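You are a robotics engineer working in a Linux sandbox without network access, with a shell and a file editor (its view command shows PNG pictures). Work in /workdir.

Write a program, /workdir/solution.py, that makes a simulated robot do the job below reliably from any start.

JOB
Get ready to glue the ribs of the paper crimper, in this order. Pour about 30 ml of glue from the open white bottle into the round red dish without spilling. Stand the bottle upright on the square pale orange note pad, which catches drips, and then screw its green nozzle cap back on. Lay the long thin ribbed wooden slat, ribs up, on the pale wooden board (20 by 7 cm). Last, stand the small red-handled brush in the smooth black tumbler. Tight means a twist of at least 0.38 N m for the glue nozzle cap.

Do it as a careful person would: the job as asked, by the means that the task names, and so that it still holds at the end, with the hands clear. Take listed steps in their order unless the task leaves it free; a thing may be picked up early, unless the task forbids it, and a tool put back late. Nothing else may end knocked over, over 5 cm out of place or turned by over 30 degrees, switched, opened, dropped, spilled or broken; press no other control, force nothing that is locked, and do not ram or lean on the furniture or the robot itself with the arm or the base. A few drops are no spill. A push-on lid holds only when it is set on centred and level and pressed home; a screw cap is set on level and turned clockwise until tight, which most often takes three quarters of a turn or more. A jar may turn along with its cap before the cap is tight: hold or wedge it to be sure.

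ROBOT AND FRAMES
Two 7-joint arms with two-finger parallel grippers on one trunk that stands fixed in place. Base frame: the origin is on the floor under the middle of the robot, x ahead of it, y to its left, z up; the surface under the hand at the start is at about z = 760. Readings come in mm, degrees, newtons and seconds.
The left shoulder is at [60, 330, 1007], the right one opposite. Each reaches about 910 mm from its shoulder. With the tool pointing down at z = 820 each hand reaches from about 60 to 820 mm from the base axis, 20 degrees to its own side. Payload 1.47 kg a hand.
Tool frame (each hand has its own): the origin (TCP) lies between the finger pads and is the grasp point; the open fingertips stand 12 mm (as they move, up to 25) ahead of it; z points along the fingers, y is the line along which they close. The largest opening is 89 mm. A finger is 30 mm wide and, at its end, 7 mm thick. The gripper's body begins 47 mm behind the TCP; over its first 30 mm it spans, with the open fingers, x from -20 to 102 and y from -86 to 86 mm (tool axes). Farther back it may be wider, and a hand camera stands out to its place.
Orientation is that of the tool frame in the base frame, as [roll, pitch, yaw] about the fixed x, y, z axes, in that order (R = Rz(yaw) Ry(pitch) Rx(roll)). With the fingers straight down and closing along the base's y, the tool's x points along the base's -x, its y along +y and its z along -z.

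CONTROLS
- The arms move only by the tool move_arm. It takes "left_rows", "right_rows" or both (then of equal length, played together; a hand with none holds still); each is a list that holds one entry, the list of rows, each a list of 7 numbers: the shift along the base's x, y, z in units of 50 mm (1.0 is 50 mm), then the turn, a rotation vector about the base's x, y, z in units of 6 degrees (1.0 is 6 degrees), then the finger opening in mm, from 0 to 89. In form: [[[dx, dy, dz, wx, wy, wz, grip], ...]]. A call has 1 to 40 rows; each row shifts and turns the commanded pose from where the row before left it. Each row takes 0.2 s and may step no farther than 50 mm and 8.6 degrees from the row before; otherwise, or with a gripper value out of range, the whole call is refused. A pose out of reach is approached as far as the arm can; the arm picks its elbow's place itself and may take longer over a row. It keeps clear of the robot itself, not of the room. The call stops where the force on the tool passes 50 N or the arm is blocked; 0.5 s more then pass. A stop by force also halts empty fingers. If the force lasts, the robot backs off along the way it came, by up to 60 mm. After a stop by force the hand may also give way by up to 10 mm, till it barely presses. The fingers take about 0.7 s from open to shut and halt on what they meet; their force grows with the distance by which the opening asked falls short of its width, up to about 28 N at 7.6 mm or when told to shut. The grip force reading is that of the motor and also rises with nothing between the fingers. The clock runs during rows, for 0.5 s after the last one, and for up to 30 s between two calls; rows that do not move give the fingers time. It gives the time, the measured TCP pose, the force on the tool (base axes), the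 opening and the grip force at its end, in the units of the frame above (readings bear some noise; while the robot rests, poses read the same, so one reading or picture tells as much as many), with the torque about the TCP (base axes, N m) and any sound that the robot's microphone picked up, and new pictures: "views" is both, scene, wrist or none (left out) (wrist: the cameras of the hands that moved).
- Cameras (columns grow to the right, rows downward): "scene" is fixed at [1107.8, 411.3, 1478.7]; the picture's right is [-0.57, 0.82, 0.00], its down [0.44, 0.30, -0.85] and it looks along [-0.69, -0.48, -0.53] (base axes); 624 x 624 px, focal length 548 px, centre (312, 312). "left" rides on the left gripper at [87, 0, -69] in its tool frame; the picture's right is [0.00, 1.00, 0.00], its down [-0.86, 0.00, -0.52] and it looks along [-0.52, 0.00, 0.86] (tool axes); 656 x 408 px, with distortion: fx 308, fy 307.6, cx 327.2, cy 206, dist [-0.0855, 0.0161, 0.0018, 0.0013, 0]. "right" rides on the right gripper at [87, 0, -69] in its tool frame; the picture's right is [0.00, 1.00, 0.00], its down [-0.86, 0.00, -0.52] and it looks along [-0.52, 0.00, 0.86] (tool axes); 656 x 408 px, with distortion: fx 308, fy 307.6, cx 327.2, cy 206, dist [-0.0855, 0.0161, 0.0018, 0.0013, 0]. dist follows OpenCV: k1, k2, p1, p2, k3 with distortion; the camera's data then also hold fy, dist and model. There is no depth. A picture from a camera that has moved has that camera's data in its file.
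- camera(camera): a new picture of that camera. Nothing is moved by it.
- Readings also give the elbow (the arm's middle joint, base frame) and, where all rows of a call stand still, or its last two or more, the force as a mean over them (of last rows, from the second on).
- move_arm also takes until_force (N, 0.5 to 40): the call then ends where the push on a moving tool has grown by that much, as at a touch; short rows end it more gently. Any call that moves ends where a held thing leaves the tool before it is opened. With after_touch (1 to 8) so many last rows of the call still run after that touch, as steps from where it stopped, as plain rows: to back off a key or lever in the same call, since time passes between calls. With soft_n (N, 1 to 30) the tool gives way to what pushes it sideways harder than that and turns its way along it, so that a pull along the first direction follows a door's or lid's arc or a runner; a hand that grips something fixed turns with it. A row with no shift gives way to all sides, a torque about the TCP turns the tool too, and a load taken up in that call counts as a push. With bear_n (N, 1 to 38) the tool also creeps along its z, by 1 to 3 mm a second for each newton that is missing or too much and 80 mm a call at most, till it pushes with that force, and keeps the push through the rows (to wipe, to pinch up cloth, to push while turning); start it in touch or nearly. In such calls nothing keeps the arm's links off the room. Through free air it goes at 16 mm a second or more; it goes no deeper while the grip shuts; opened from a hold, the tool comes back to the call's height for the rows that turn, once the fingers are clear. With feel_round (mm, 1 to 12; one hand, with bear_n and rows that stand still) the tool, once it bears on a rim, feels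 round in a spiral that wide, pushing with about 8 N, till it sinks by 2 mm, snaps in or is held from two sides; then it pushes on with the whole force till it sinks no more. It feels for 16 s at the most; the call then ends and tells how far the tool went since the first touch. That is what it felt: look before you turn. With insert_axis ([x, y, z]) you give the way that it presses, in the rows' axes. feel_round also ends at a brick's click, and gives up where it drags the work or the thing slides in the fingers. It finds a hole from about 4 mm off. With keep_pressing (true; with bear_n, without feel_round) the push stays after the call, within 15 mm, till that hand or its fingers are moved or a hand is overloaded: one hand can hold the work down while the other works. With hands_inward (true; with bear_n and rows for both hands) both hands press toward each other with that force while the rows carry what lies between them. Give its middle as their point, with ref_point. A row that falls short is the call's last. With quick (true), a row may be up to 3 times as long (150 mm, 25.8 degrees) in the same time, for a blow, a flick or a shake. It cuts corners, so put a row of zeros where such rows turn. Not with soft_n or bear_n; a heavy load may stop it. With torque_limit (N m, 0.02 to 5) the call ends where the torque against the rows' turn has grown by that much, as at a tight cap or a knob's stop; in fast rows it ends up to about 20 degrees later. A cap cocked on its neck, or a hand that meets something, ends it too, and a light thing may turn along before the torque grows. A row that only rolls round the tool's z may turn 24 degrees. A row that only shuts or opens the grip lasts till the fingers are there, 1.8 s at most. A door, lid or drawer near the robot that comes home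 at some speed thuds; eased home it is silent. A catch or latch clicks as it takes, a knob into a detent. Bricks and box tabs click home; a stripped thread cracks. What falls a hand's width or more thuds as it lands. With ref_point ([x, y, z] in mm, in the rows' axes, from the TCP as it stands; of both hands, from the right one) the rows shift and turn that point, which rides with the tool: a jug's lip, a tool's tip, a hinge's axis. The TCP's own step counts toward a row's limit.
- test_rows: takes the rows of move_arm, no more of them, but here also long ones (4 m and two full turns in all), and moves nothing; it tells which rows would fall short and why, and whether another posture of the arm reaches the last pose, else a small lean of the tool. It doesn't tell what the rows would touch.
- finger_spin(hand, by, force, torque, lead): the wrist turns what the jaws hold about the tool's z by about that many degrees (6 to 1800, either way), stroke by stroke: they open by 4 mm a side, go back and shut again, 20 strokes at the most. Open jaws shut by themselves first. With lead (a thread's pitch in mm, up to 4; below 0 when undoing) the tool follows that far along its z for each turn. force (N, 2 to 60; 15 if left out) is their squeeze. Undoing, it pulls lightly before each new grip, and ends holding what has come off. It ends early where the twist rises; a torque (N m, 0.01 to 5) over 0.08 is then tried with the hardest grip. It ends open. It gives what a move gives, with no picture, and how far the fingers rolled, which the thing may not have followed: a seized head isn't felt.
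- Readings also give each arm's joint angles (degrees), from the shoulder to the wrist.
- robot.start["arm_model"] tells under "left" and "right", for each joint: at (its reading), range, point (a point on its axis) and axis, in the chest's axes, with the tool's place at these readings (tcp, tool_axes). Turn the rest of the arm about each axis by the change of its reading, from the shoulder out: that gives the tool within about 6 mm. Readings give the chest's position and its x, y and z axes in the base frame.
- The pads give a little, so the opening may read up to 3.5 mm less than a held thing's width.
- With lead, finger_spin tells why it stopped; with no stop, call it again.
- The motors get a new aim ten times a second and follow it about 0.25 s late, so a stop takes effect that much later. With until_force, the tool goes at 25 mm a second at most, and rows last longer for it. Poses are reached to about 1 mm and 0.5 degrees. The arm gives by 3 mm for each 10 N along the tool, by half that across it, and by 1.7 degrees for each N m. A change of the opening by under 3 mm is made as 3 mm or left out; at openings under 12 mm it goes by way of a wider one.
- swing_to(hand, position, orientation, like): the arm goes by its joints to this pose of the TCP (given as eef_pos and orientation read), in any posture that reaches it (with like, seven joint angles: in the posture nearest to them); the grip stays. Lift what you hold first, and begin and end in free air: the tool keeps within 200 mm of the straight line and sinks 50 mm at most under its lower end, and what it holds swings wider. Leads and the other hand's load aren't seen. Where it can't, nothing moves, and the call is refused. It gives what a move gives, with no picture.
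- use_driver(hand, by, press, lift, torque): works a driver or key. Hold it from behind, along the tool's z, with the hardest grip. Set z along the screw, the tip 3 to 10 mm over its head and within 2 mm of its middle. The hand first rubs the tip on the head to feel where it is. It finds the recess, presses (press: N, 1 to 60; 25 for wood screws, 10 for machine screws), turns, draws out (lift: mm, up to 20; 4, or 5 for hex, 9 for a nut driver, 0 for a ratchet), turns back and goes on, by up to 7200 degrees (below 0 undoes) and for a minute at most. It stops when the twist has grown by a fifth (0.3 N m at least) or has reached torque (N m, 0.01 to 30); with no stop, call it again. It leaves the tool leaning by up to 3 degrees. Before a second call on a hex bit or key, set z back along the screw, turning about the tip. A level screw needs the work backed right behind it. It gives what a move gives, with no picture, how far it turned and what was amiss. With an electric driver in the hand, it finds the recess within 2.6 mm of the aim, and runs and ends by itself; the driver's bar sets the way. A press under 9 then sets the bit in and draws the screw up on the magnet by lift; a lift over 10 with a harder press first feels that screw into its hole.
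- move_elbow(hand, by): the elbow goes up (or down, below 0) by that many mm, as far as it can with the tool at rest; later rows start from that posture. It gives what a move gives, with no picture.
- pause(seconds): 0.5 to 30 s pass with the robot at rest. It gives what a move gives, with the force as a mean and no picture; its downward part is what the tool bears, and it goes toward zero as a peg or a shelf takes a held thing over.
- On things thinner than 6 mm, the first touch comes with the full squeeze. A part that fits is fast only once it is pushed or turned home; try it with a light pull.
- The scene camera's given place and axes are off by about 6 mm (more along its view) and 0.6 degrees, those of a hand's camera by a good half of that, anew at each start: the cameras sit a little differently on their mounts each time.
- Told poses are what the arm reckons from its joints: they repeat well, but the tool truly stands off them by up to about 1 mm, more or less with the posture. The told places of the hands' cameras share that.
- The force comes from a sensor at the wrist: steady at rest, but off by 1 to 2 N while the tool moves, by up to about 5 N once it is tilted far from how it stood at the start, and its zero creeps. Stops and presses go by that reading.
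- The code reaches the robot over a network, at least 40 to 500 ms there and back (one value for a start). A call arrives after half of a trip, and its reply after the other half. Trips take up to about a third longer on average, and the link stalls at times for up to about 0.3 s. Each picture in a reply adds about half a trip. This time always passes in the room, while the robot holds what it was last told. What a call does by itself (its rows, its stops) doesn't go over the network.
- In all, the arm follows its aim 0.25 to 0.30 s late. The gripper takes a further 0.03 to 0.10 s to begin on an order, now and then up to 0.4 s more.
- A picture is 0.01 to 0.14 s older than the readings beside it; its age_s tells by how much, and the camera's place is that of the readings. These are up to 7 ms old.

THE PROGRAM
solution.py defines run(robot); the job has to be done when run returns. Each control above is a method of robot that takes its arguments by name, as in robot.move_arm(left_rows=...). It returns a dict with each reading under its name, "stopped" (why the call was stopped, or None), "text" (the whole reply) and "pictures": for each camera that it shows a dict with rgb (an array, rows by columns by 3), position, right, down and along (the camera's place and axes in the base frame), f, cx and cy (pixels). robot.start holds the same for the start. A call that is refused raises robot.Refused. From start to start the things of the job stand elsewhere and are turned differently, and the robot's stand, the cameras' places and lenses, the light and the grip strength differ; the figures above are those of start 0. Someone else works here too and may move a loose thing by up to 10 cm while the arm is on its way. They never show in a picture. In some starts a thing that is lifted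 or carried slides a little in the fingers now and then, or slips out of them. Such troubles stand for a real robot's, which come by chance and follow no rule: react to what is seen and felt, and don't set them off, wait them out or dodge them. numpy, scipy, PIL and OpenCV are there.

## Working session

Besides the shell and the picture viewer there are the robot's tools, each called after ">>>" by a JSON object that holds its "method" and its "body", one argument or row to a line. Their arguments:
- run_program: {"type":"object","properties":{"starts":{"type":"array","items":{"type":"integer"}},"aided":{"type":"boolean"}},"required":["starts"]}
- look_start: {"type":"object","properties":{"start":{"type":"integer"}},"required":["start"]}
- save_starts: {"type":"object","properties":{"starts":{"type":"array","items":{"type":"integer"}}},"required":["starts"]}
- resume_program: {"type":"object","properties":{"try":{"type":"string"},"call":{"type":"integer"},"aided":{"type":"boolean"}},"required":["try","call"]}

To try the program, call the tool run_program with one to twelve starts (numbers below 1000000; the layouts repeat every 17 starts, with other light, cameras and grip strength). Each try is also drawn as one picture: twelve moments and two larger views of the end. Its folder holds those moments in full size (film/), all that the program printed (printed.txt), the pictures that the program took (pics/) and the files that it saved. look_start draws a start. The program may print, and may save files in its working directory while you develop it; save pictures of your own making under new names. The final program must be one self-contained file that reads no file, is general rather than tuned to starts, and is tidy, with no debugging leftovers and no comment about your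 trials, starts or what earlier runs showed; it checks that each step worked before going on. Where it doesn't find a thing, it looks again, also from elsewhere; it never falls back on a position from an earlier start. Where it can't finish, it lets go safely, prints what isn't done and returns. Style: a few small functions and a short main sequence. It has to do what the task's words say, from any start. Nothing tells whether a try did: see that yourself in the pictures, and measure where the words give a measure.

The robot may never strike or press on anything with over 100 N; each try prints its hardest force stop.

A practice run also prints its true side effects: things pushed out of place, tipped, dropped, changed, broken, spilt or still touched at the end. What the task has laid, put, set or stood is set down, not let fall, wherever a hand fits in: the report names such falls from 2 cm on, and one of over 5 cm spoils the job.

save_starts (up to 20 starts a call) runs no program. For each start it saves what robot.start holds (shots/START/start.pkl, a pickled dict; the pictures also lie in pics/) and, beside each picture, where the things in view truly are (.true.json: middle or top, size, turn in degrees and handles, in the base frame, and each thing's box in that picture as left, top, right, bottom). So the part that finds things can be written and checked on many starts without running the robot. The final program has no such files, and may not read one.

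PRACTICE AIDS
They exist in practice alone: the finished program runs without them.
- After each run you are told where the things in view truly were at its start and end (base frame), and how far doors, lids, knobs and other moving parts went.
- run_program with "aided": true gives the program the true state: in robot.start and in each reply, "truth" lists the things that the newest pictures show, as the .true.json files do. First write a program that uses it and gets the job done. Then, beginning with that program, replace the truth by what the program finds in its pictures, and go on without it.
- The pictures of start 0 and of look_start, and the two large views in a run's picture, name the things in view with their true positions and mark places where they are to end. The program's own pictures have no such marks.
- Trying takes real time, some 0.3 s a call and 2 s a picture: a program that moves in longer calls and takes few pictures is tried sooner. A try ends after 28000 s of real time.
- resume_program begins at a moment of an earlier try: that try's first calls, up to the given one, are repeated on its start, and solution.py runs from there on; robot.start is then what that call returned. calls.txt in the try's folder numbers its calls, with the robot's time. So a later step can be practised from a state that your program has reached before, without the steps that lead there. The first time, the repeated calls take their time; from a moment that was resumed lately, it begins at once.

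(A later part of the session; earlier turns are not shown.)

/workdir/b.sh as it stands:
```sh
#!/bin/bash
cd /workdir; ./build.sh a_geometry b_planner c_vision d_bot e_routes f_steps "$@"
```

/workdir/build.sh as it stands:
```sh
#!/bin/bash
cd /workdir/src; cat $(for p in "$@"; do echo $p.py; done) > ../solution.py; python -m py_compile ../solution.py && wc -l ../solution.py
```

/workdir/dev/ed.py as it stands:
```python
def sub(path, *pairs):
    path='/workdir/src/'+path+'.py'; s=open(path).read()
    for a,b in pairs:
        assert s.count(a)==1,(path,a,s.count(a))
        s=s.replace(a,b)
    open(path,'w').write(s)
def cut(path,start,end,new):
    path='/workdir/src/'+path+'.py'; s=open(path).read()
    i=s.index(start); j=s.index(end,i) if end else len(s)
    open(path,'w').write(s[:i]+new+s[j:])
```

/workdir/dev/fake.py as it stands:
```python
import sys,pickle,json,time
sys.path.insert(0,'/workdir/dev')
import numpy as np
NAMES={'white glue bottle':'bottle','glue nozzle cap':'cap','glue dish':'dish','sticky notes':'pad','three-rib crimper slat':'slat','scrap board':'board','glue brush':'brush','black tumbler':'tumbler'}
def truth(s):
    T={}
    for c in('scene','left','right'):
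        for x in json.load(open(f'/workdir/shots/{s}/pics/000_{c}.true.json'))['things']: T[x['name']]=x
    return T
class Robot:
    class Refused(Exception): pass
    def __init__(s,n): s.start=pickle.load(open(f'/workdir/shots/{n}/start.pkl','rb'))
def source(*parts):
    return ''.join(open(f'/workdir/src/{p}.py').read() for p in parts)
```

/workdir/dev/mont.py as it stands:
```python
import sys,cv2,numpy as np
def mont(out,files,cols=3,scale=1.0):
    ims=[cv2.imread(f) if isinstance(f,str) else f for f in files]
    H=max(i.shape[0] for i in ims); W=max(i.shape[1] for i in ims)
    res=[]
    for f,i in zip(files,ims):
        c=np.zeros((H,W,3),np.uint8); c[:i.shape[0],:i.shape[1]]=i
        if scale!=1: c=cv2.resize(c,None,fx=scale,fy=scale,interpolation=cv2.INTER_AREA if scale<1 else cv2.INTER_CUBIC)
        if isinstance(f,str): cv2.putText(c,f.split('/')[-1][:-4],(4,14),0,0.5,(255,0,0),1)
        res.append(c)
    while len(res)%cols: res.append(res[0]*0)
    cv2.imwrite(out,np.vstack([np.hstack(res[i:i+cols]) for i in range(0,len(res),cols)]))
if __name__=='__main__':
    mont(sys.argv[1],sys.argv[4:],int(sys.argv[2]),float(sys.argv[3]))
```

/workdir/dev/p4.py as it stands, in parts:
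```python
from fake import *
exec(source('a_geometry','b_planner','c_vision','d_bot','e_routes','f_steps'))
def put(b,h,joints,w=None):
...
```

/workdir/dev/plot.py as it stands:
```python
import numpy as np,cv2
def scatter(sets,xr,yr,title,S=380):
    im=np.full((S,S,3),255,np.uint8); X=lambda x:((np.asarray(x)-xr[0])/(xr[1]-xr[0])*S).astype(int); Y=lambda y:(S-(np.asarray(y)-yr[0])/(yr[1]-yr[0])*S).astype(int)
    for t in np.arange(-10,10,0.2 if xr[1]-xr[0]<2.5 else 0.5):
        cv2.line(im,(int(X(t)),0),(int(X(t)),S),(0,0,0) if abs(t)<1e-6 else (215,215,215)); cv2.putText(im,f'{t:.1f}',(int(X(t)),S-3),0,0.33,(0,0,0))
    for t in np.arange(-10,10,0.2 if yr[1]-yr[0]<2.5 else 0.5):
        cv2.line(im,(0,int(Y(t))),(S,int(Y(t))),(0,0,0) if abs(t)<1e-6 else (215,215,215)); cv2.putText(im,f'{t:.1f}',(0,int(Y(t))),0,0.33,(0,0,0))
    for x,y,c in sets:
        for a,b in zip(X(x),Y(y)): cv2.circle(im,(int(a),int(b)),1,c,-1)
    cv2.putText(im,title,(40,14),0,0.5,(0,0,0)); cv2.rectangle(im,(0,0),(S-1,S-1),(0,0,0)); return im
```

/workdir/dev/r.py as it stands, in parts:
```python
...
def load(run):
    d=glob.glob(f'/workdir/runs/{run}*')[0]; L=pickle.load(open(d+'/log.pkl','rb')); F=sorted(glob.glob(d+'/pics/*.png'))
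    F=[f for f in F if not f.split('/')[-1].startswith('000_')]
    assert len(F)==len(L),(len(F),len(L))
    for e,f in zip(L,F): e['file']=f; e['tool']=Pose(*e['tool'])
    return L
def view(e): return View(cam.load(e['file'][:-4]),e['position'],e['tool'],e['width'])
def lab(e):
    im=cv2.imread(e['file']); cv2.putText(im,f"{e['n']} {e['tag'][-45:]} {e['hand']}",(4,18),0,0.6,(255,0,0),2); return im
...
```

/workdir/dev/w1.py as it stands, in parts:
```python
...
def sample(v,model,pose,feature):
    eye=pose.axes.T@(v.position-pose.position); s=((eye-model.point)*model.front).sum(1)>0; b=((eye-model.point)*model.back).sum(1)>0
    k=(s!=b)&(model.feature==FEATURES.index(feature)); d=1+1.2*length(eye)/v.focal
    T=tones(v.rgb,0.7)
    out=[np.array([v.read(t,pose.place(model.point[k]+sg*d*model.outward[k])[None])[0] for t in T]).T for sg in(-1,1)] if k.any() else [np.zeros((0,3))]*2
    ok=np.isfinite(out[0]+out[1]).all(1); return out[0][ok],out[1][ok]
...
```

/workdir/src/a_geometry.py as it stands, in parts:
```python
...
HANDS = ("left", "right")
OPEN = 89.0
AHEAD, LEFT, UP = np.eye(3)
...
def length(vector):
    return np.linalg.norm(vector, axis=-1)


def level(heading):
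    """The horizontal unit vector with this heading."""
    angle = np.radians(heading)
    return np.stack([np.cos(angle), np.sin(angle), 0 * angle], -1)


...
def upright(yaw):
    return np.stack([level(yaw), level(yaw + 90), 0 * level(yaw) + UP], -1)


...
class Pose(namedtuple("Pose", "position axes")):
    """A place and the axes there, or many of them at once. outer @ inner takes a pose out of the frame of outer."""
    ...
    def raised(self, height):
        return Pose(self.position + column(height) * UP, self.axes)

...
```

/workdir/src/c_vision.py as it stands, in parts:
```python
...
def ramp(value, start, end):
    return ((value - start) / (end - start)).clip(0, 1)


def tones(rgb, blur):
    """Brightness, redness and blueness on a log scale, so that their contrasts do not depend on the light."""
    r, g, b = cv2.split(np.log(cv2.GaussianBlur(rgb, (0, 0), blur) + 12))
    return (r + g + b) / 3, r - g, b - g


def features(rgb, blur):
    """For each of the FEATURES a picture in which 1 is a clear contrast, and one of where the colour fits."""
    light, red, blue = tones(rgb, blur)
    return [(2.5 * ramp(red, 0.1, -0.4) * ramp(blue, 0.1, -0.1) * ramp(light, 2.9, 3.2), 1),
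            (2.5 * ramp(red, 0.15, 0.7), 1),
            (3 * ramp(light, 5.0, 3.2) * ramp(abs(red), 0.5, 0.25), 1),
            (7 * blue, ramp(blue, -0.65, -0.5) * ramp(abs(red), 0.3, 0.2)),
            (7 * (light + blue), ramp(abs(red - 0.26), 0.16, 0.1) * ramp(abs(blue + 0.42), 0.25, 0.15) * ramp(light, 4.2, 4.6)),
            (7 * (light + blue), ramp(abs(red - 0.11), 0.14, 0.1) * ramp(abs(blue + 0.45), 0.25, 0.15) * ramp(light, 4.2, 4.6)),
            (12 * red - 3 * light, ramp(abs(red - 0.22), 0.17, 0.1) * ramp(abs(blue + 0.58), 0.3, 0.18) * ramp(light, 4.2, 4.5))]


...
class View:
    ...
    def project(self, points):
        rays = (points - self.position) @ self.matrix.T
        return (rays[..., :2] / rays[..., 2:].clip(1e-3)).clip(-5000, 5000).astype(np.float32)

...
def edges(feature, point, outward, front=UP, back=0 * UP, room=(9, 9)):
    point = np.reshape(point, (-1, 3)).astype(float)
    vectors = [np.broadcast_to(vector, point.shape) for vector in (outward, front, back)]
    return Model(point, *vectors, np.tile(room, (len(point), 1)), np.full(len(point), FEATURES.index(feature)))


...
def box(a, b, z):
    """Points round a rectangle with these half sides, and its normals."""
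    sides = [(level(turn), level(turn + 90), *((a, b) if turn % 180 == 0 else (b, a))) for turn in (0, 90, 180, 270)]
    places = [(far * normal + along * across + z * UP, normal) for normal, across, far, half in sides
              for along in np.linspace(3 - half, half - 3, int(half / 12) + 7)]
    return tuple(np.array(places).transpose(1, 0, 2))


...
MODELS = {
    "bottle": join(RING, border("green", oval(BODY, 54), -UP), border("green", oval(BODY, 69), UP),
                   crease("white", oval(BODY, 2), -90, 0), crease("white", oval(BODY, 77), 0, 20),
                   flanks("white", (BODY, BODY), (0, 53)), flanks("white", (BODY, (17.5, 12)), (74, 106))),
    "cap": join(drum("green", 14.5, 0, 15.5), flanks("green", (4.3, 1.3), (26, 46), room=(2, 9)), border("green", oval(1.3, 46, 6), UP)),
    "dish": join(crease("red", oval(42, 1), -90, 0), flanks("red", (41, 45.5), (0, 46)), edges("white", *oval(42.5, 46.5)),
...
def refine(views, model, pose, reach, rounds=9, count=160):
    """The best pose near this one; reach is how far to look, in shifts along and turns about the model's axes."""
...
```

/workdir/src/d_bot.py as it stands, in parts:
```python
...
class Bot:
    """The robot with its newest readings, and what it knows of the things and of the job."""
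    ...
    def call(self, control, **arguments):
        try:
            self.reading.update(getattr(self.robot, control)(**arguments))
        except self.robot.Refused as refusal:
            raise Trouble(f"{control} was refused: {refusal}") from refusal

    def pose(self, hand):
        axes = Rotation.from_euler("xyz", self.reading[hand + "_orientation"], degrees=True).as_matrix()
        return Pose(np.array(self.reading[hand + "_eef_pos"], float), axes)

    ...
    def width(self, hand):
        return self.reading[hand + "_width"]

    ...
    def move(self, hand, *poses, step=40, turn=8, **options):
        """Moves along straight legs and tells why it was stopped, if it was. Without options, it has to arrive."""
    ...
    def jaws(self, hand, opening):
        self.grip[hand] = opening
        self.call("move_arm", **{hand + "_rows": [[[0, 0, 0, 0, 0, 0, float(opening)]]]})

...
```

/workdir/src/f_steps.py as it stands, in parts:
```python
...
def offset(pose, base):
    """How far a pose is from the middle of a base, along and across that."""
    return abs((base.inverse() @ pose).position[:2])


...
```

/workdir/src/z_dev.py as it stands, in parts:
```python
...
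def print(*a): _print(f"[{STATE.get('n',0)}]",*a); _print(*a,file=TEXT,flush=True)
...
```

View /workdir/my/m.png

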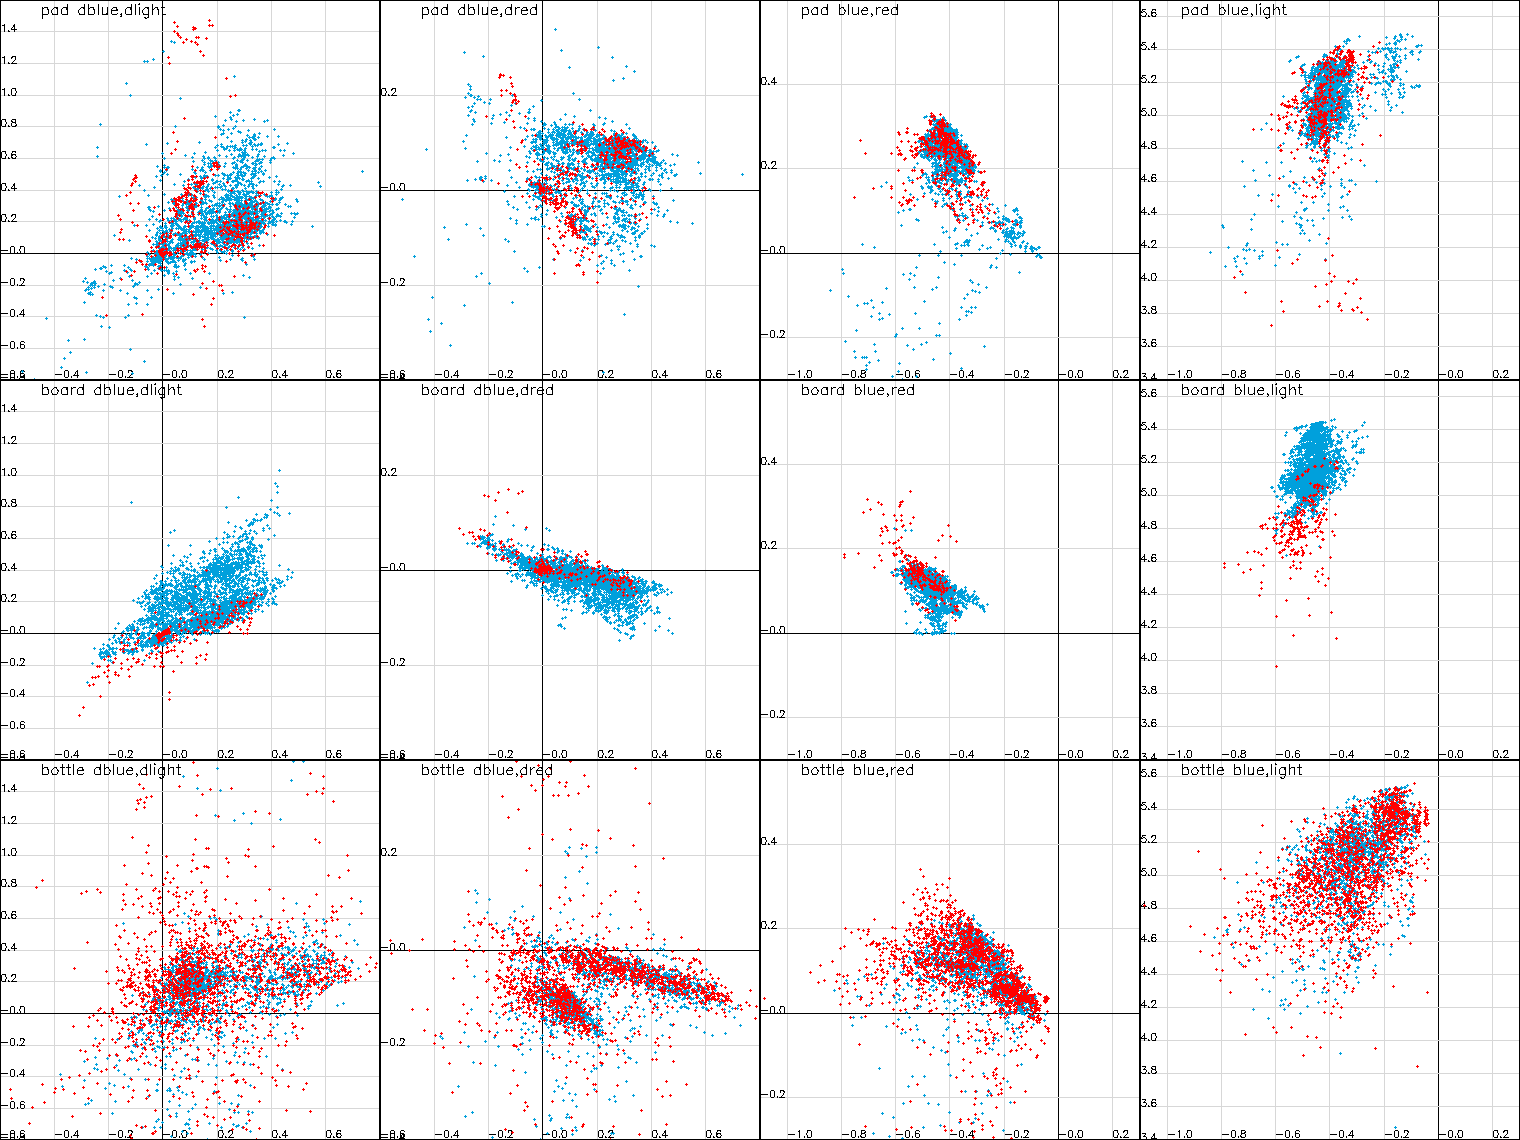

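```bash
cd /workdir && cat > src/x5.py <<'E'

def run(robot):
    bot=Bot(robot) if 'arm_model' in robot.start else None
    if bot is None:
        bot=Bot.__new__(Bot); bot.robot,bot.reading=robot,dict(robot.start); bot.grip={h:OPEN for h in HANDS}; bot.held={}
    STATE['bot']=bot; hand='left'; bot.grip[hand]=36; home=bot.pose(hand)
    def look(tag):
        bot.call('camera',camera=hand); t=TRUTH['slat']; p=bot.pose(hand)
        _print(tag,'t',bot.reading['time'],'w',bot.width(hand),'gf',bot.reading[hand+'_grip_force'],'tcp',p.position[2],'slat',t['centre'],t['tilt'],'rel %.1f'%(t['centre'][2]-p.position[2]))
    for tag,press,shut in (('plain',0,0),('light',0,18),('press',10,0),('press light',10,18),('press20',20,0)):
        if press: bot.move(hand,bot.pose(hand),bear_n=press); _print(bot.reading[hand+'_eef_pos'],bot.reading[hand+'_contact_force'])
        bot.jaws(hand,shut); _print(bot.reading[hand+'_eef_pos'],bot.reading[hand+'_contact_force']); look(tag+' shut')
        try:
            bot.move(hand,home.raised(6)); 
            for wait in (0,10,15):
                if wait: bot.call('pause',seconds=wait)
                look(tag)
        except Trouble as e: _print(e)
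        bot.move(hand,home.raised(1.5)); bot.jaws(hand,36); bot.move(hand,home.raised(-4),step=2,until_force=3)
E
./b.sh z_dev x5; grep -n "arm_model" -r dev/*.py | head -3
```

```text
1334 ../solution.py
dev/kin.py:6:        m=start['arm_model'][h]; o=np.array(start['chest position'])
```

>>> {"method": "resume_program", "body": {
  "try": "013_start107",
  "call": 110,
  "aided": true
}}

```text
start 107: the program ran to its end; ended at 390 s after 58 calls; force stops 0; side effects: none; picture: runs/014_start107/film.png
truly, at the start (base frame, mm): white glue bottle middle [371.0, 104.0, 823.0], turned 94.0 degrees; glue dish middle [414.0, 291.0, 783.0], turned 158.0 degrees; sticky notes middle [458.0, 39.0, 765.0], turned 85.0 degrees; three-rib crimper slat middle [701.0, 38.0, 762.0], turned 90.0 degrees; scrap board middle [527.0, -140.0, 766.0], turned 85.0 degrees; glue brush middle [336.0, -236.0, 765.0], turned 68.0 degrees; black tumbler middle [634.0, -48.0, 823.0], turned -78.0 degrees; stapler arm middle [535.0, 272.0, 801.0], turned to -0.0 degrees (shut 0.0, open 9.0); glue stick cap middle [430.0, 480.0, 842.0], turned 90.0 degrees; stapler middle [535.0, 270.0, 776.0], turned 98.0 degrees; glue nozzle cap middle [410.0, -50.0, 783.0], turned 90.0 degrees; glue stick middle [430.0, 480.0, 804.0], turned 90.0 degrees
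truly, at the end (base frame, mm): white glue bottle middle [462.0, 37.0, 833.0], turned 100.0 degrees; glue dish middle [414.0, 291.0, 783.0], turned 158.0 degrees; sticky notes middle [459.0, 39.0, 765.0], turned 85.0 degrees; three-rib crimper slat middle [700.0, 41.0, 762.0], turned 91.0 degrees; scrap board middle [527.0, -140.0, 766.0], turned 85.0 degrees; glue brush middle [336.0, -236.0, 765.0], turned 68.0 degrees; black tumbler middle [634.0, -48.0, 823.0], turned -78.0 degrees; eraser middle [640.0, 220.0, 766.0], turned 120.0 degrees; binder clip handle middle [655.0, 332.0, 779.0], turned to -0.0 degrees (shut 0.0, open 42.0); stapler arm middle [535.0, 272.0, 801.0], turned to -0.0 degrees (shut 0.0, open 9.0); binder clip middle [654.0, 334.0, 767.0], turned -170.0 degrees; stapler middle [535.0, 270.0, 776.0], turned 98.0 degrees; glue nozzle cap middle [462.0, 37.0, 907.0], turned -167.0 degrees; binder clip handle middle [611.0, 361.0, 779.0], turned to -0.0 degrees (shut 0.0, open 42.0); binder clip middle [614.0, 362.0, 767.0], turned 110.0 degrees; pink bag print middle [1013.0, 201.0, 771.0], its own corners [[1193.0, 383.0, 760.0], [779.0, 303.0, 760.0], [833.0, 19.0, 760.0], [1248.0, 99.0, 760.0]], 100% lying open
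truly, parts that move: stapler arm turns from 0 (shut) to 9 (open) degrees: -0 at the start, -0 to -0 on the way, -0 at the end; binder clip handle turns from 0 (shut) to 42 (open) degrees: -0 at the start, -0 to -0 on the way, -0 at the end; binder clip handle turns from 0 (shut) to 42 (open) degrees: -0 at the start, -0 to -0 on the way, -0 at the end; left glasses arm turns from 0 (shut) to 72 (open) degrees: 0 at the start, 0 to 0 on the way, 0 at the end; binder clip handle turns from 0 (shut) to 42 (open) degrees: -0 at the start, -0 to -0 on the way, -0 at the end; spring clamp arm turns from 0 (shut) to 36 (open) degrees: -0 at the start, -0 to -0 on the way, -0 at the end
[700.5, 89.9, 783.7] [0.0, -0.3, 1.3]
plain shut t 209.3 w 19.6 gf 27.8 tcp 783.7 slat [701.0, 38.0, 763.0] 0 rel -20.7
plain t 211.2 w 19.6 gf 27.6 tcp 787.9 slat [702.0, 39.0, 767.0] 0 rel -20.9
plain t 222.5 w 19.6 gf 27.8 tcp 788.3 slat [702.0, 39.0, 767.0] 0 rel -21.3
plain t 239.0 w 19.6 gf 27.8 tcp 788.3 slat [702.0, 39.0, 767.0] 0 rel -21.3
[700.2, 90.2, 783.8] [0.9, 0.3, 1.1]
light shut t 245.1 w 19.6 gf 17.7 tcp 783.8 slat [701.0, 38.0, 762.0] 0 rel -21.8
light t 247.0 w 19.6 gf 17.9 tcp 787.6 slat [701.0, 38.0, 766.0] 0 rel -21.6
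light t 258.3 w 19.6 gf 18.2 tcp 787.8 slat [701.0, 38.0, 766.0] 0 rel -21.8
light t 274.7 w 19.6 gf 18.1 tcp 787.7 slat [701.0, 38.0, 766.0] 0 rel -21.7
[700.7, 90.2, 783.0] [-2.5, 1.1, 5.1]
[701.0, 89.7, 783.6] [-2.5, 0.7, 6.7]
press shut t 281.7 w 19.6 gf 27.6 tcp 783.6 slat [702.0, 38.0, 763.0] 0 rel -20.6
press t 283.4 w 19.6 gf 27.8 tcp 783.8 slat [702.0, 40.0, 763.0] 0 rel -20.8
press t 294.7 w 19.6 gf 27.6 tcp 783.9 slat [702.0, 40.0, 763.0] 0 rel -20.9
press t 311.1 w 19.6 gf 27.6 tcp 783.9 slat [702.0, 40.0, 763.0] 0 rel -20.9
[700.9, 90.4, 783.0] [-2.3, 1.0, 4.8]
[701.0, 89.8, 783.7] [-2.1, 0.3, 6.6]
press light shut t 318.4 w 19.6 gf 18.2 tcp 783.7 slat [702.0, 39.0, 762.0] 0 rel -21.7
press light t 320.0 w 19.6 gf 18.2 tcp 783.7 slat [701.0, 40.0, 762.0] 0 rel -21.7
press light t 331.4 w 19.6 gf 18.5 tcp 783.8 slat [701.0, 40.0, 762.0] 0 rel -21.8
press light t 347.8 w 19.6 gf 17.9 tcp 783.8 slat [701.0, 40.0, 762.0] 0 rel -21.8
[701.2, 91.3, 782.9] [-3.3, 1.9, 7.1]
[702.0, 90.3, 783.6] [-1.8, 0.2, 8.4]
press20 shut t 355.0 w 19.6 gf 27.7 tcp 783.6 slat [703.0, 40.0, 763.0] 0 rel -20.6
press20 t 356.7 w 19.6 gf 28.3 tcp 783.8 slat [700.0, 41.0, 763.0] 0 rel -20.8
press20 t 368.1 w 19.6 gf 28.0 tcp 783.8 slat [700.0, 41.0, 763.0] 0 rel -20.8
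press20 t 384.5 w 19.6 gf 28.0 tcp 783.8 slat [700.0, 41.0, 763.0] 0 rel -20.8
```

```bash
cd /workdir/dev && export OMP_NUM_THREADS=1 OPENBLAS_NUM_THREADS=1 && python - <<'E'
from r import *
ims=[]
L=load('013_start107'); S=[e for e in L if e['tag']=='survey' and 135<e['n']<151]; print([e['n'] for e in S], S[-1]['truth']['slat'])
ims+=[lab(e) for e in S]
L=load('012_start105'); S=[e for e in L if e['tag']=='survey' and e['n']>121][:6]; print([e['n'] for e in S], S[-1]['truth']['slat'],S[-1]['truth']['board'])
ims+=[lab(e) for e in S]
mont('/workdir/my/m.png',ims,3,0.8)
E
```

```text
[138, 140, 142, 144, 146, 148] {'name': 'three-rib crimper slat', 'centre': [536.0, -135.0, 774.0], 'size': [292.0, 20.0, 5.0], 'yaw': 99.0, 'tilt': 180, 'foot_top_z': [772.0, 777.0], 'when': 44}
[131, 133, 135, 137, 139, 141] {'name': 'three-rib crimper slat', 'centre': [687.0, -370.0, 772.0], 'size': [292.0, 20.0, 5.0], 'yaw': -174.0, 'tilt': 177, 'foot_top_z': [761.0, 783.0], 'when': 43} {'name': 'scrap board', 'centre': [610.0, -362.0, 766.0], 'size': [200.0, 60.0, 12.0], 'yaw': 91.0, 'tilt': 0, 'foot_top_z': [760.0, 772.0], 'when': 43}
```

View /workdir/my/m.png

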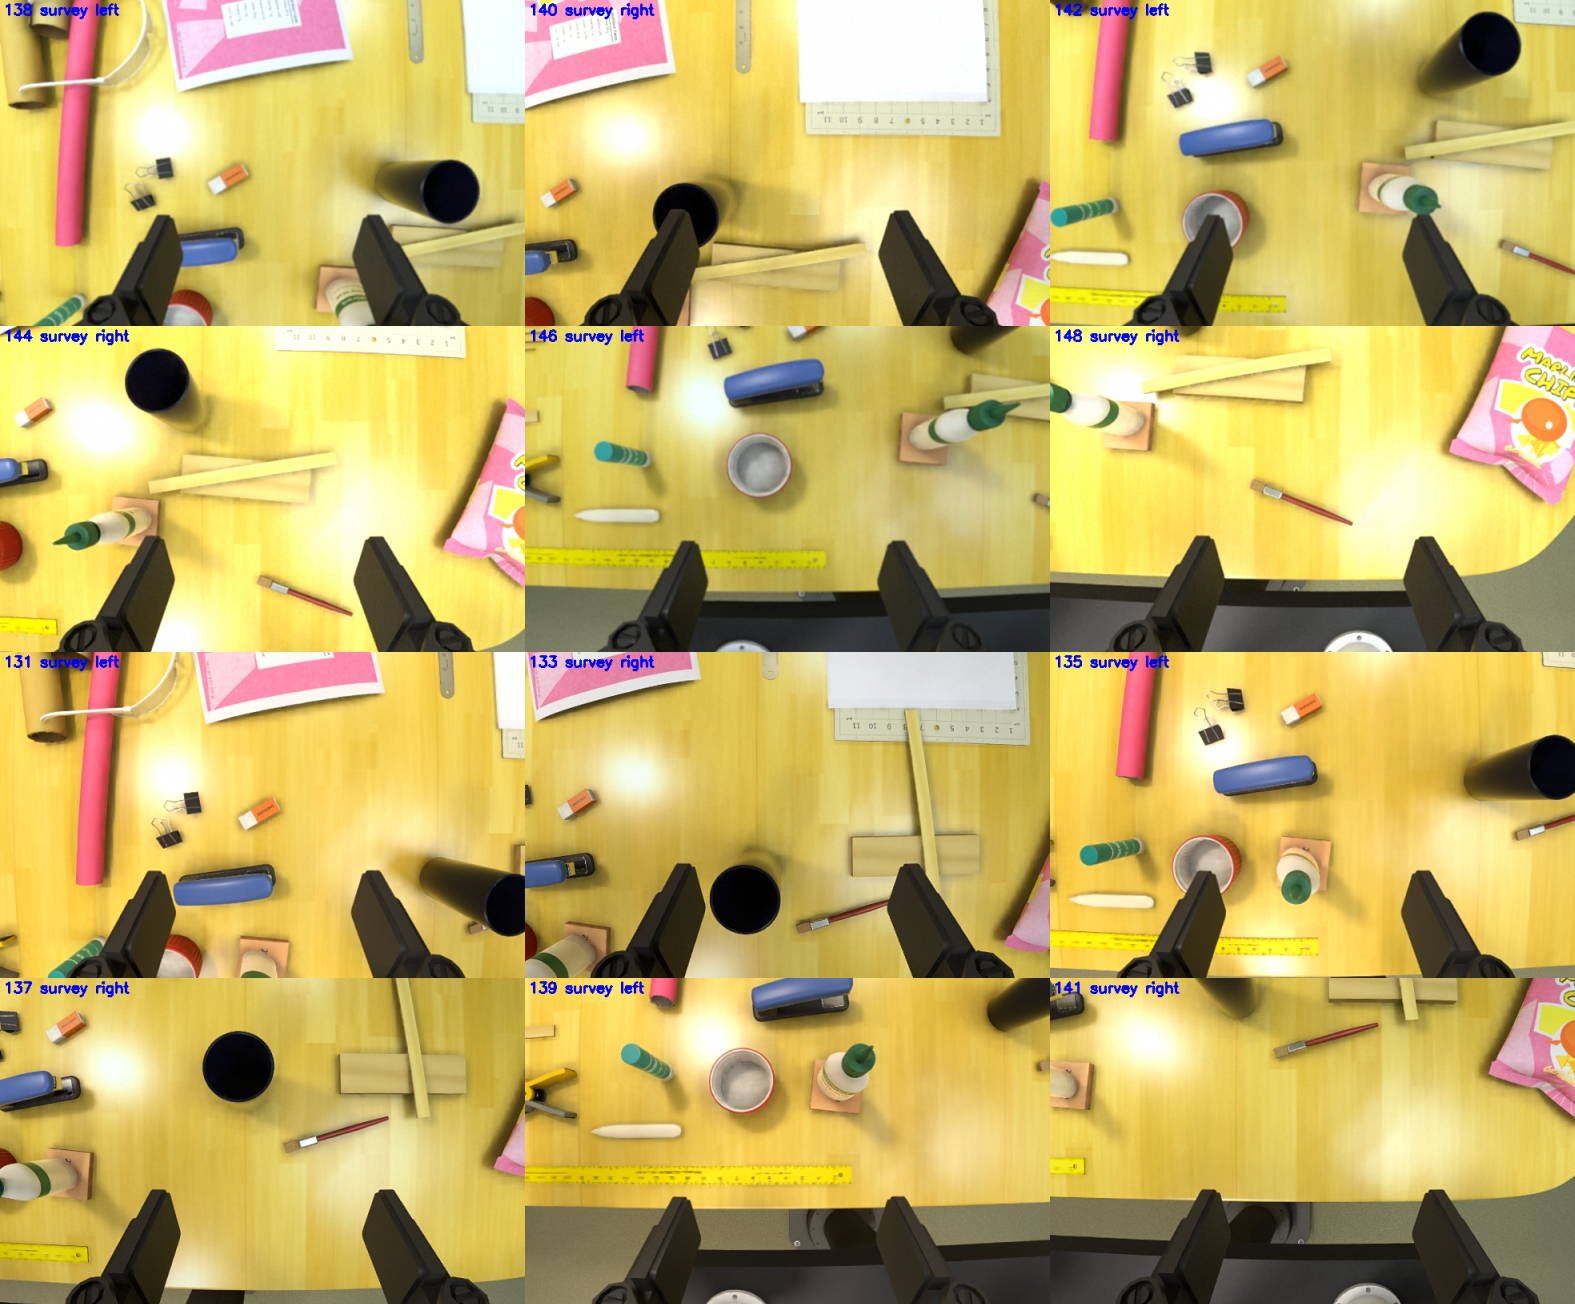

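```bash
cd /workdir/dev && cat e4.py | head -50; cat fake.py; ls ../runs/007_start34 ../shots | head -40; python - <<'E'
import pickle
L=pickle.load(open('/workdir/runs/012_start102/log.pkl','rb')); print(len(L),L[0].keys())
E
```

```text
def show(tag,r,h='right'):
    print(tag,'t',r['time'],r[h+'_eef_pos'],r[h+'_orientation'],'F',r[h+'_contact_force'],r.get(h+'_mean force'),'T',r[h+'_torque'],'w',r[h+'_width'],r[h+'_grip_force'],'q',r[h+'_joint angles'],r['stopped'], [l for l in r['text'].split('\n') if not l.startswith(('left','right','time','chest'))])
PZ=np.array([0,72,108,109,126.]); PW=np.array([29,29,13,15,11.5])
def pourpose(dish,hd,P,t,G=58,back=12):
    h=np.array([np.cos(np.radians(hd)),np.sin(np.radians(hd)),0])
    R=toolR(hd,P+t); a=np.radians(t)
    ax=np.cos(a)*UP+np.sin(a)*h; fw=np.cos(a)*h-np.sin(a)*UP
    z=np.linspace(0,126,127); w=np.interp(z,PZ,PW)
    hor=(z-126)*np.sin(a)+(w-11.5)*np.cos(a)-back; ver=(z-126)*np.cos(a)-(w-11.5)*np.sin(a)
    need=np.where(hor>-55,46+12,np.maximum(25,58+(hor+55)*1.0))
    lip=dish-h*back+UP*np.max(need-ver)
    return lip-ax*(126-G)-fw*11.5,R

def weigh(b,robot,g,R):
    W=[]
    for i in range(2):
        b.jaw('right',55); f0=robot.pause(seconds=3)['right_mean force'][2]
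        b.jaw('right',0); b.go('right',g+UP*6,R,step=6); f1=robot.pause(seconds=3)['right_mean force'][2]
        b.go('right',g,R,step=6); W+=[f0,f1]
    b.jaw('right',55); W.append(robot.pause(seconds=3)['right_mean force'][2]); b.jaw('right',0)
    print('WEIGH',W,(W[0]+2*W[2]+W[4])/4-(W[1]+W[3])/2,b.truth['white glue bottle'])
def run(robot):
    b=Bot(robot); T=b.truth
    c=np.array([522,-167,760.]); dish=np.array([411,86,760.])
    P=25; R=toolR(30,P); g=c+UP*58; hd=58
    b.grip['right']=0
    weigh(b,robot,g,R)
    first=True
    for tilt,n in [(90,6),(93,6),(96,6)]:
        b.go('right',g+UP*80,R,step=20)
        b.go('right',*pourpose(dish,hd,P,0,back=5),step=35)
        for t in [30,45,60]: r=b.go('right',*pourpose(dish,hd,P,t,back=5),step=25,turn=6)
        if first:
            r=b.swing('left',[400,300,1000],toolR(-95,30)); r=b.aim('left',dish+UP*10,240,toolR(-95,30)); first=False
            b.pic('left'); b.pic('right')
        b.go('right',*pourpose(dish,hd,P,78,back=5),step=25,turn=5)
        r=b.go('right',*pourpose(dish,hd,P,tilt,back=5),step=25,turn=3); show(f'tilt{tilt}',r)
        for i in range(n):
            r=b.note(robot.pause(seconds=1)); show('rest',r); b.pic('right')
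        for t in [75,60]: r=b.go('right',*pourpose(dish,hd,P,t,back=5),step=25,turn=5); show(f'tilt{t}',r)
        b.pic('right'); robot.pause(seconds=4); b.pic('right'); robot.pause(seconds=10); b.pic('right'); b.pic('left')
        for t in [45,30,0]: r=b.go('right',*pourpose(dish,hd,P,t,back=5),step=25,turn=6)
        b.go('right',g+UP*80,R,step=35); b.go('right',g,R,step=20)
        weigh(b,robot,g,R)
        b.pic('left')
import sys,pickle,json,time
sys.path.insert(0,'/workdir/dev')
import numpy as np
NAMES={'white glue bottle':'bottle','glue nozzle cap':'cap','glue dish':'dish','sticky notes':'pad','three-rib crimper slat':'slat','scrap board':'board','glue brush':'brush','black tumbler':'tumbler'}
def truth(s):
    T={}
    for c in('scene','left','right'):
        for x in json.load(open(f'/workdir/shots/{s}/pics/000_{c}.true.json'))['things']: T[x['name']]=x
    return T
class Robot:
    class Refused(Exception): pass
    def __init__(s,n): s.start=pickle.load(open(f'/workdir/shots/{n}/start.pkl','rb'))
def source(*parts):
    return ''.join(open(f'/workdir/src/{p}.py').read() for p in parts)
../runs/007_start34:
calls.txt
film
film.png
log.pkl
pics
printed.txt
solution.py

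../shots:
0
1
10
11
12
13
14
15
16
2
3
4
5
6
7
8
9
167 dict_keys(['n', 'tag', 'hand', 'position', 'tool', 'width', 'time', 'truth', 'things', 'held', 'fits'])
```

```bash
cd /workdir/dev && grep -l "007" *.py; cat $(grep -l "007" *.py | tail -1) | head -40; python - <<'E'
import pickle
L=pickle.load(open('/workdir/runs/007_start34/log.pkl','rb')); print(type(L),len(L)); e=L[0] if isinstance(L,list) else L; print({k:type(v) for k,v in e.items()} if isinstance(e,dict) else [type(x) for x in e])
E
ls ../runs/007_start34/pics; cat cam.py; sed -n '/^def run/,$p' ../runs/007_start34/solution.py
```

```text
f2.py
s1.py
v0.py
import sys,glob,time,pickle; sys.path.insert(0,'/workdir/dev')
from fake import source
from lg import load
from mont import mont
exec(source('a_geometry','b_planner','c_bot','d_vision')); DEBUG.append(0)
np.set_printoptions(precision=2,suppress=True,linewidth=160)
def hand_pose(e,h=None):
    h=h or e['cam']; r=e['reading']
    return np.array(r[h+'_eef_pos'],float),Rotation.from_euler('xyz',r[h+'_orientation'],degrees=True).as_matrix()
def mount(e):
    pose=hand_pose(e); f=refine([View(e['pic'])],FINGER_MODEL,pose,(6,6,6,0,0,0),rounds=12)
    return pose[1].T@(pose[0]-f.position),f.score
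def view(e,corr=None):
    if e['cam']=='scene': return View(e['pic'])
    pose=hand_pose(e)
    return View(e['pic'],0. if corr is None else pose[1]@corr[e['cam']],pose,e['reading'][e['cam']+'_width'])
def true_pose(t): return np.array([*t['centre'][:2],t['foot_top_z'][0]]),upright(t['yaw'])
def draw(v,model,pose,size=None,zoom=3,text=''):
    eye=pose[1].T@(v.position-pose[0]); s=((eye-model.point)*model.front).sum(1)>0; b=((eye-model.point)*model.back).sum(1)>0
    px=v.project(pose[0]+model.point[s!=b]@pose[1].T); im=v.rgb[:,:,::-1].clip(0,255).astype(np.uint8); im[np.isnan(v.veil)]//=2; im[np.isnan(v.veil),0]+=60
    H,W=im.shape[:2]; ok=(px[:,0]>0)&(px[:,0]<W)&(px[:,1]>0)&(px[:,1]<H)
    if not ok.any(): return np.zeros((size or 300,size or 300,3),np.uint8)
    lo,hi=px[ok].min(0),px[ok].max(0); c=(lo+hi)/2; half=(hi-lo).max()/2+8; size=size or 300; k=size/2/half
    out=cv2.warpAffine(im,np.array([[k,0,size/2-k*c[0]],[0,k,size/2-k*c[1]]]),(size,size),flags=cv2.INTER_CUBIC)
    for p,f in zip(px,model.feature[s!=b]): cv2.circle(out,tuple(((p-c)*k*16+size*8).astype(int)),20,[(255,0,255),(255,255,0),(0,0,255),(255,0,0),(255,0,0),(255,0,0),(255,0,0)][f],-1,cv2.LINE_AA,4)
    cv2.putText(out,text,(3,14),0,0.45,(255,255,255),2);cv2.putText(out,text,(3,14),0,0.45,(0,0,0),1); return out
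RUNS=[r.split('/')[-1] for r in sorted(glob.glob('/workdir/runs/007*'))]
def mount(e):
    """camera position in the tool frame"""
    pose=hand_pose(e); f=refine([View(e['pic'])],FINGER_MODEL,pose,(6,6,6,0,0,0),rounds=12)
    return pose[1].T@(np.array(e['pic']['position'])-f.position),f.score
def view(e,corr=None):
    if e['cam']=='scene': return View(e['pic'])
    pose=hand_pose(e)
    return View(e['pic'],pose[0]+pose[1]@corr[e['cam']]-e['pic']['position'],pose,e['reading'][e['cam']+'_width'])
import os
def mounts(r,L):
    f=f'/workdir/my/mount_{r}.pkl'
    if not os.path.exists(f):
        pickle.dump({h:np.median([mount(e)[0] for e in L if e['cam']==h and e['tag']=='survey'],0) for h in HANDS},open(f,'wb'))
<class 'list'> 9
{'tag': <class 'str'>, 'cam': <class 'str'>, 'pic': <class 'dict'>, 'truth': <class 'dict'>, 'reading': <class 'dict'>}
000_left.json
000_left.png
000_right.json
000_right.png
000_scene.json
000_scene.png
002_left.json
002_left.png
005_right.json
005_right.png
007_left.json
007_left.png
009_right.json
009_right.png
012_left.json
012_left.png
014_right.json
014_right.png
015_scene.json
015_scene.png
import json,cv2,numpy as np
def load(path):
    p=json.load(open(path+'.json'))
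    for k in('position','right','down','along','dist'):
        if k in p: p[k]=np.array(p[k],float)
    p['rgb']=cv2.imread(path+'.png')[:,:,::-1].copy()
    return p
def project(p,X):
    d=np.asarray(X,float)-p['position']
    z=d@p['along']; x=d@p['right']/z; y=d@p['down']/z
    if 'dist' in p:
        k1,k2,p1,p2,_=p['dist']; r2=x*x+y*y; k=1+k1*r2+k2*r2*r2
        x,y=x*k+2*p1*x*y+p2*(r2+2*x*x), y*k+p1*(r2+2*y*y)+2*p2*x*y
    return np.stack([p['f']*x+p['cx'],p.get('fy',p['f'])*y+p['cy']],-1)
def plane(p,o,u,v,su,sv,res,grid=10):
    a=np.arange(su[0],su[1],res); b=np.arange(sv[0],sv[1],res)
    X=np.asarray(o,float)+a[None,:,None]*np.asarray(u,float)+b[:,None,None]*np.asarray(v,float)
    uv=project(p,X).astype(np.float32)
    im=cv2.remap(p['rgb'],uv[...,0],uv[...,1],cv2.INTER_CUBIC)[:,:,::-1].copy()
    if grid:
        ov=im.copy()
        for t in np.arange(np.ceil(su[0]/grid)*grid,su[1],grid):
            i=int(round((t-su[0])/res)); cv2.line(ov,(i,0),(i,len(b)),(255,0,0),1); cv2.putText(im,str(int(t)),(i+1,10),0,0.35,(0,0,255),1)
        for t in np.arange(np.ceil(sv[0]/grid)*grid,sv[1],grid):
            i=int(round((t-sv[0])/res)); cv2.line(ov,(0,i),(len(a),i),(255,0,0),1); cv2.putText(im,str(int(-t)),(0,i-1),0,0.35,(0,0,255),1)
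        im=cv2.addWeighted(im,0.75,ov,0.25,0)
    return im
def run(robot):
    bot=Bot(robot); note(robot.start); true_things(bot)
    for c in('left','right'):
        LOG.append(dict(tag='start',cam=c,pic=robot.start['pictures'][c],truth={k:dict(v) for k,v in TRUTH.items()},reading={k:v for k,v in bot.reading.items() if k not in('pictures','truth','text','arm_model')}))
    survey(bot); dump()
```

```bash
cd /workdir/dev && export OMP_NUM_THREADS=1 OPENBLAS_NUM_THREADS=1 && cat > w2.py <<'E'
from r import *
import r
CENTRE={'bottle':63,'cap':23,'dish':23,'pad':5,'slat':2.5,'board':6,'brush':5,'tumbler':62.5}
def true(e,n):
    t=e['truth'][n]; return Pose(np.array(t['centre'],float)-CENTRE[n]*UP,upright(t['yaw']))
def runs(pat): return [d.split('/')[-1] for p in pat for d in sorted(glob.glob(f'/workdir/runs/{p}*')) if glob.glob(d+'/log.pkl')]
def watches(pat,name):
    return [dict(e,run=run) for run in runs(pat) for e in load(run) if e['tag'].endswith('watch') and e['fits'] and e['fits'][0][0]==name]
def surveys(pat):
    out=[]
    for run in runs(pat):
        cur=[]
        for e in load(run)+[{'tag':'','n':1e9}]:
            if cur and (not e['tag'].endswith('survey') or e['n']-cur[-1]['n']>4): out.append((run,cur)); cur=[]
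            if e['tag'].endswith('survey'): cur.append(e)
    return out
def evalwatch(W,name,neg=4):
    rng=np.random.default_rng(1); P=[];N=[];E=[]
    for e in W:
        v=view(e); t=true(e,name); prior=Pose(*e['fits'][0][1])
        if length(prior.position-t.position)>12: continue
        f=refine([v],MODELS[name],prior,(9,9,0,0,0,3)); P.append((f.score,e['run'][-3:],e['n'])); E.append(length((f.pose.position-t.position)[:2]))
        for k in range(neg):
            p=Pose(prior.position+rng.uniform(20,100)*level(rng.uniform(0,360)),prior.axes); g=refine([v],MODELS[name],p,(9,9,0,0,0,3))
            N.append(g.score if length(offset(g.pose,p))<7 else 0)
    s=np.array([p[0] for p in P]); print(name,len(P),'pos',np.percentile(s,[0,5,25,50]),'neg',np.percentile(N,[90,97,99,100]),'err',np.percentile(E,[50,90,100]),[(round(a,2),b,c) for a,b,c in sorted(P)[:4]],flush=True)
E
cat > w3.py <<'E'
from w2 import *
W=watches(['012','013'],'bottle')[::2]+[e for e in watches(['013_start108'],'bottle') if e['n']==157]
base=r.features
def variant(g):
    def f(rgb,blur):
        out=base(rgb,blur); light,red,blue=tones(rgb,blur); out[3]=g(light,red,blue); return out
    r.features=f
fit=lambda l,r_,b: ramp(b,-0.65,-0.5)*ramp(abs(r_),0.3,0.2)
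fit2=lambda l,r_,b: ramp(b,-0.75,-0.55)*ramp(abs(r_),0.32,0.22)*ramp(l,4.2,4.6)
for tag,g in (('now',lambda l,r_,b:(7*b,fit(l,r_,b))),('4b+3l-5r',lambda l,r_,b:(4*b+3*l-5*r_,fit2(l,r_,b))),('3b+2l-8r',lambda l,r_,b:(3*b+2*l-8*r_,fit2(l,r_,b))),('5b+2l-4r',lambda l,r_,b:(5*b+2*l-4*r_,fit2(l,r_,b))),('3b+4l-3r',lambda l,r_,b:(3*b+4*l-3*r_,fit2(l,r_,b)))):
    variant(g); print(tag); evalwatch(W,'bottle',3)
E
time python w3.py
```

```text
now
bottle 58 pos [0.07 0.36 0.45 0.51] neg [0.03 0.07 0.1  0.12] err [ 1.27  2.05 19.65] [(np.float64(0.07), '108', 157), (np.float64(0.33), '104', 101), (np.float64(0.36), '105', 55), (np.float64(0.36), '106', 55)]
4b+3l-5r
bottle 58 pos [0.23 0.42 0.51 0.55] neg [0.05 0.09 0.11 0.13] err [1.17 1.83 2.27] [(np.float64(0.23), '108', 157), (np.float64(0.31), '104', 101), (np.float64(0.4), '106', 55), (np.float64(0.42), '104', 36)]
3b+2l-8r
bottle 58 pos [0.26 0.4  0.49 0.55] neg [0.03 0.07 0.08 0.12] err [1.18 1.85 2.43] [(np.float64(0.26), '108', 157), (np.float64(0.32), '104', 101), (np.float64(0.4), '106', 55), (np.float64(0.41), '104', 36)]
5b+2l-4r
bottle 58 pos [0.21 0.41 0.5  0.55] neg [0.03 0.09 0.11 0.14] err [1.11 1.85 2.34] [(np.float64(0.21), '108', 157), (np.float64(0.32), '104', 101), (np.float64(0.4), '106', 55), (np.float64(0.42), '105', 55)]
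3b+4l-3r
bottle 58 pos [0.22 0.41 0.51 0.56] neg [0.04 0.09 0.12 0.13] err [1.18 1.8  2.18] [(np.float64(0.22), '108', 157), (np.float64(0.29), '104', 101), (np.float64(0.39), '106', 55), (np.float64(0.41), '105', 55)]
real	0m38.063s
user	0m35.019s
sys	0m4.086s
```

```bash
cd /workdir/dev && export OMP_NUM_THREADS=1 OPENBLAS_NUM_THREADS=1 && cp -r ../src ../old/src_v3 && python - <<'E'
from ed import *
sub('c_vision',("(7 * blue, ramp(blue, -0.65, -0.5) * ramp(abs(red), 0.3, 0.2)),","(3 * blue + 2 * light - 8 * red, ramp(blue, -0.75, -0.55) * ramp(abs(red), 0.32, 0.22) * ramp(light, 4.2, 4.6)),"))
E
cat > w3.py <<'E'
from w2 import *
for n,k in (('pad',1),('cap',1),('slat',4)): evalwatch(watches(['012','013'],n)[::k],n,6)
# upturned slat colours
from w1 import sample
for run,lo,hi in (('013_start107',135,175),('012_start105',122,170)):
    for e in load(run):
        if lo<e['n']<hi and e['tag']=='survey':
            t=e['truth']['slat']; v=view(e); m=edges('pale',*box(146,10,2.5)); p=Pose(np.array(t['centre'],float),upright(t['yaw']))
            if (abs(v.project(p.position)-[358,234])>[330,210]).any(): continue
            m=m._replace(point=m.point); p=refine([v],edges('pale',*box(146,10,2.5)),p,(3,4,3,0,3,1)).pose
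            I,O=sample(v,m,p,'pale')
            if len(I): print(run,e['n'],len(I),'in',np.median(I,0),'d25',np.percentile(I-O,25,0),'d50',np.median(I-O,0),'d75',np.percentile(I-O,75,0))
E
time python w3.py
```

```text
pad 22 pos [0.19 0.33 0.36 0.49] neg [0.   0.   0.11 0.14] err [1.92 2.9  5.84] [(np.float64(0.19), '108', 66), (np.float64(0.33), '107', 29), (np.float64(0.34), '105', 33), (np.float64(0.35), '102', 33)]
cap 49 pos [0.37 0.44 0.5  0.52] neg [0.01 0.01 0.04 0.16] err [ 1.2   2.99 11.67] [(np.float64(0.37), '102', 102), (np.float64(0.41), '106', 96), (np.float64(0.44), '105', 102), (np.float64(0.44), '105', 96)]
slat 50 pos [0.6  0.61 0.64 0.68] neg [0.03 0.55 0.62 0.65] err [1.37 2.84 4.65] [(np.float64(0.6), '102', 107), (np.float64(0.6), '102', 492), (np.float64(0.61), '102', 527), (np.float64(0.61), '102', 562)]
013_start107 138 20 in [ 5.27  0.03 -0.43] d25 [ 0.18 -0.05 -0.01] d50 [ 0.31 -0.03  0.03] d75 [ 0.58 -0.02  0.19]
013_start107 140 41 in [ 5.3   0.08 -0.47] d25 [ 0.05 -0.05 -0.02] d50 [ 0.17 -0.02  0.01] d75 [ 0.34 -0.01  0.02]
013_start107 142 44 in [ 5.3   0.04 -0.44] d25 [ 0.21 -0.05 -0.03] d50 [ 0.26 -0.03 -0.  ] d75 [ 0.37 -0.03  0.22]
013_start107 144 52 in [ 5.41  0.01 -0.5 ] d25 [ 0.13 -0.1  -0.  ] d50 [ 0.21 -0.09  0.04] d75 [ 0.27 -0.05  0.14]
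013_start107 146 31 in [ 5.14  0.04 -0.47] d25 [ 0.17 -0.06 -0.03] d50 [ 0.35 -0.04  0.01] d75 [ 0.48 -0.02  0.21]
013_start107 148 52 in [ 5.43  0.   -0.44] d25 [ 0.04 -0.1  -0.  ] d50 [ 0.1  -0.07  0.06] d75 [ 0.28 -0.03  0.11]
013_start107 161 17 in [ 5.29  0.03 -0.43] d25 [ 0.16 -0.07 -0.01] d50 [ 0.35 -0.04  0.02] d75 [ 0.8  -0.02  0.26]
013_start107 163 38 in [ 5.18  0.07 -0.48] d25 [ 0.05 -0.05 -0.03] d50 [ 0.18 -0.03 -0.01] d75 [ 0.39 -0.01  0.03]
013_start107 165 41 in [ 5.23  0.04 -0.44] d25 [ 0.19 -0.05 -0.03] d50 [ 0.24 -0.04 -0.01] d75 [ 0.33 -0.02  0.13]
013_start107 167 52 in [ 5.42  0.01 -0.48] d25 [ 0.12 -0.1   0.02] d50 [ 0.2  -0.09  0.05] d75 [ 0.25 -0.06  0.14]
013_start107 169 33 in [ 5.16  0.02 -0.44] d25 [ 0.04 -0.06 -0.01] d50 [ 0.24 -0.05  0.01] d75 [ 0.37 -0.03  0.21]
013_start107 171 52 in [ 5.43  0.   -0.44] d25 [ 0.05 -0.1  -0.01] d50 [ 0.12 -0.08  0.05] d75 [ 0.25 -0.04  0.12]
012_start105 133 36 in [ 5.21  0.07 -0.51] d25 [ 0.03 -0.07 -0.06] d50 [ 0.21 -0.02 -0.01] d75 [0.52 0.   0.2 ]
012_start105 137 35 in [ 5.21  0.07 -0.5 ] d25 [ 0.16 -0.08  0.01] d50 [ 0.36 -0.04  0.12] d75 [ 0.68 -0.03  0.31]
012_start105 156 36 in [ 5.22  0.07 -0.5 ] d25 [-0.01 -0.06 -0.2 ] d50 [ 0.23 -0.02 -0.04] d75 [0.46 0.03 0.17]
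012_start105 160 39 in [ 5.18  0.07 -0.5 ] d25 [ 0.15 -0.09 -0.06] d50 [ 0.36 -0.04  0.14] d75 [ 0.71 -0.01  0.31]
real	0m17.951s
user	0m16.556s
sys	0m1.728s
```

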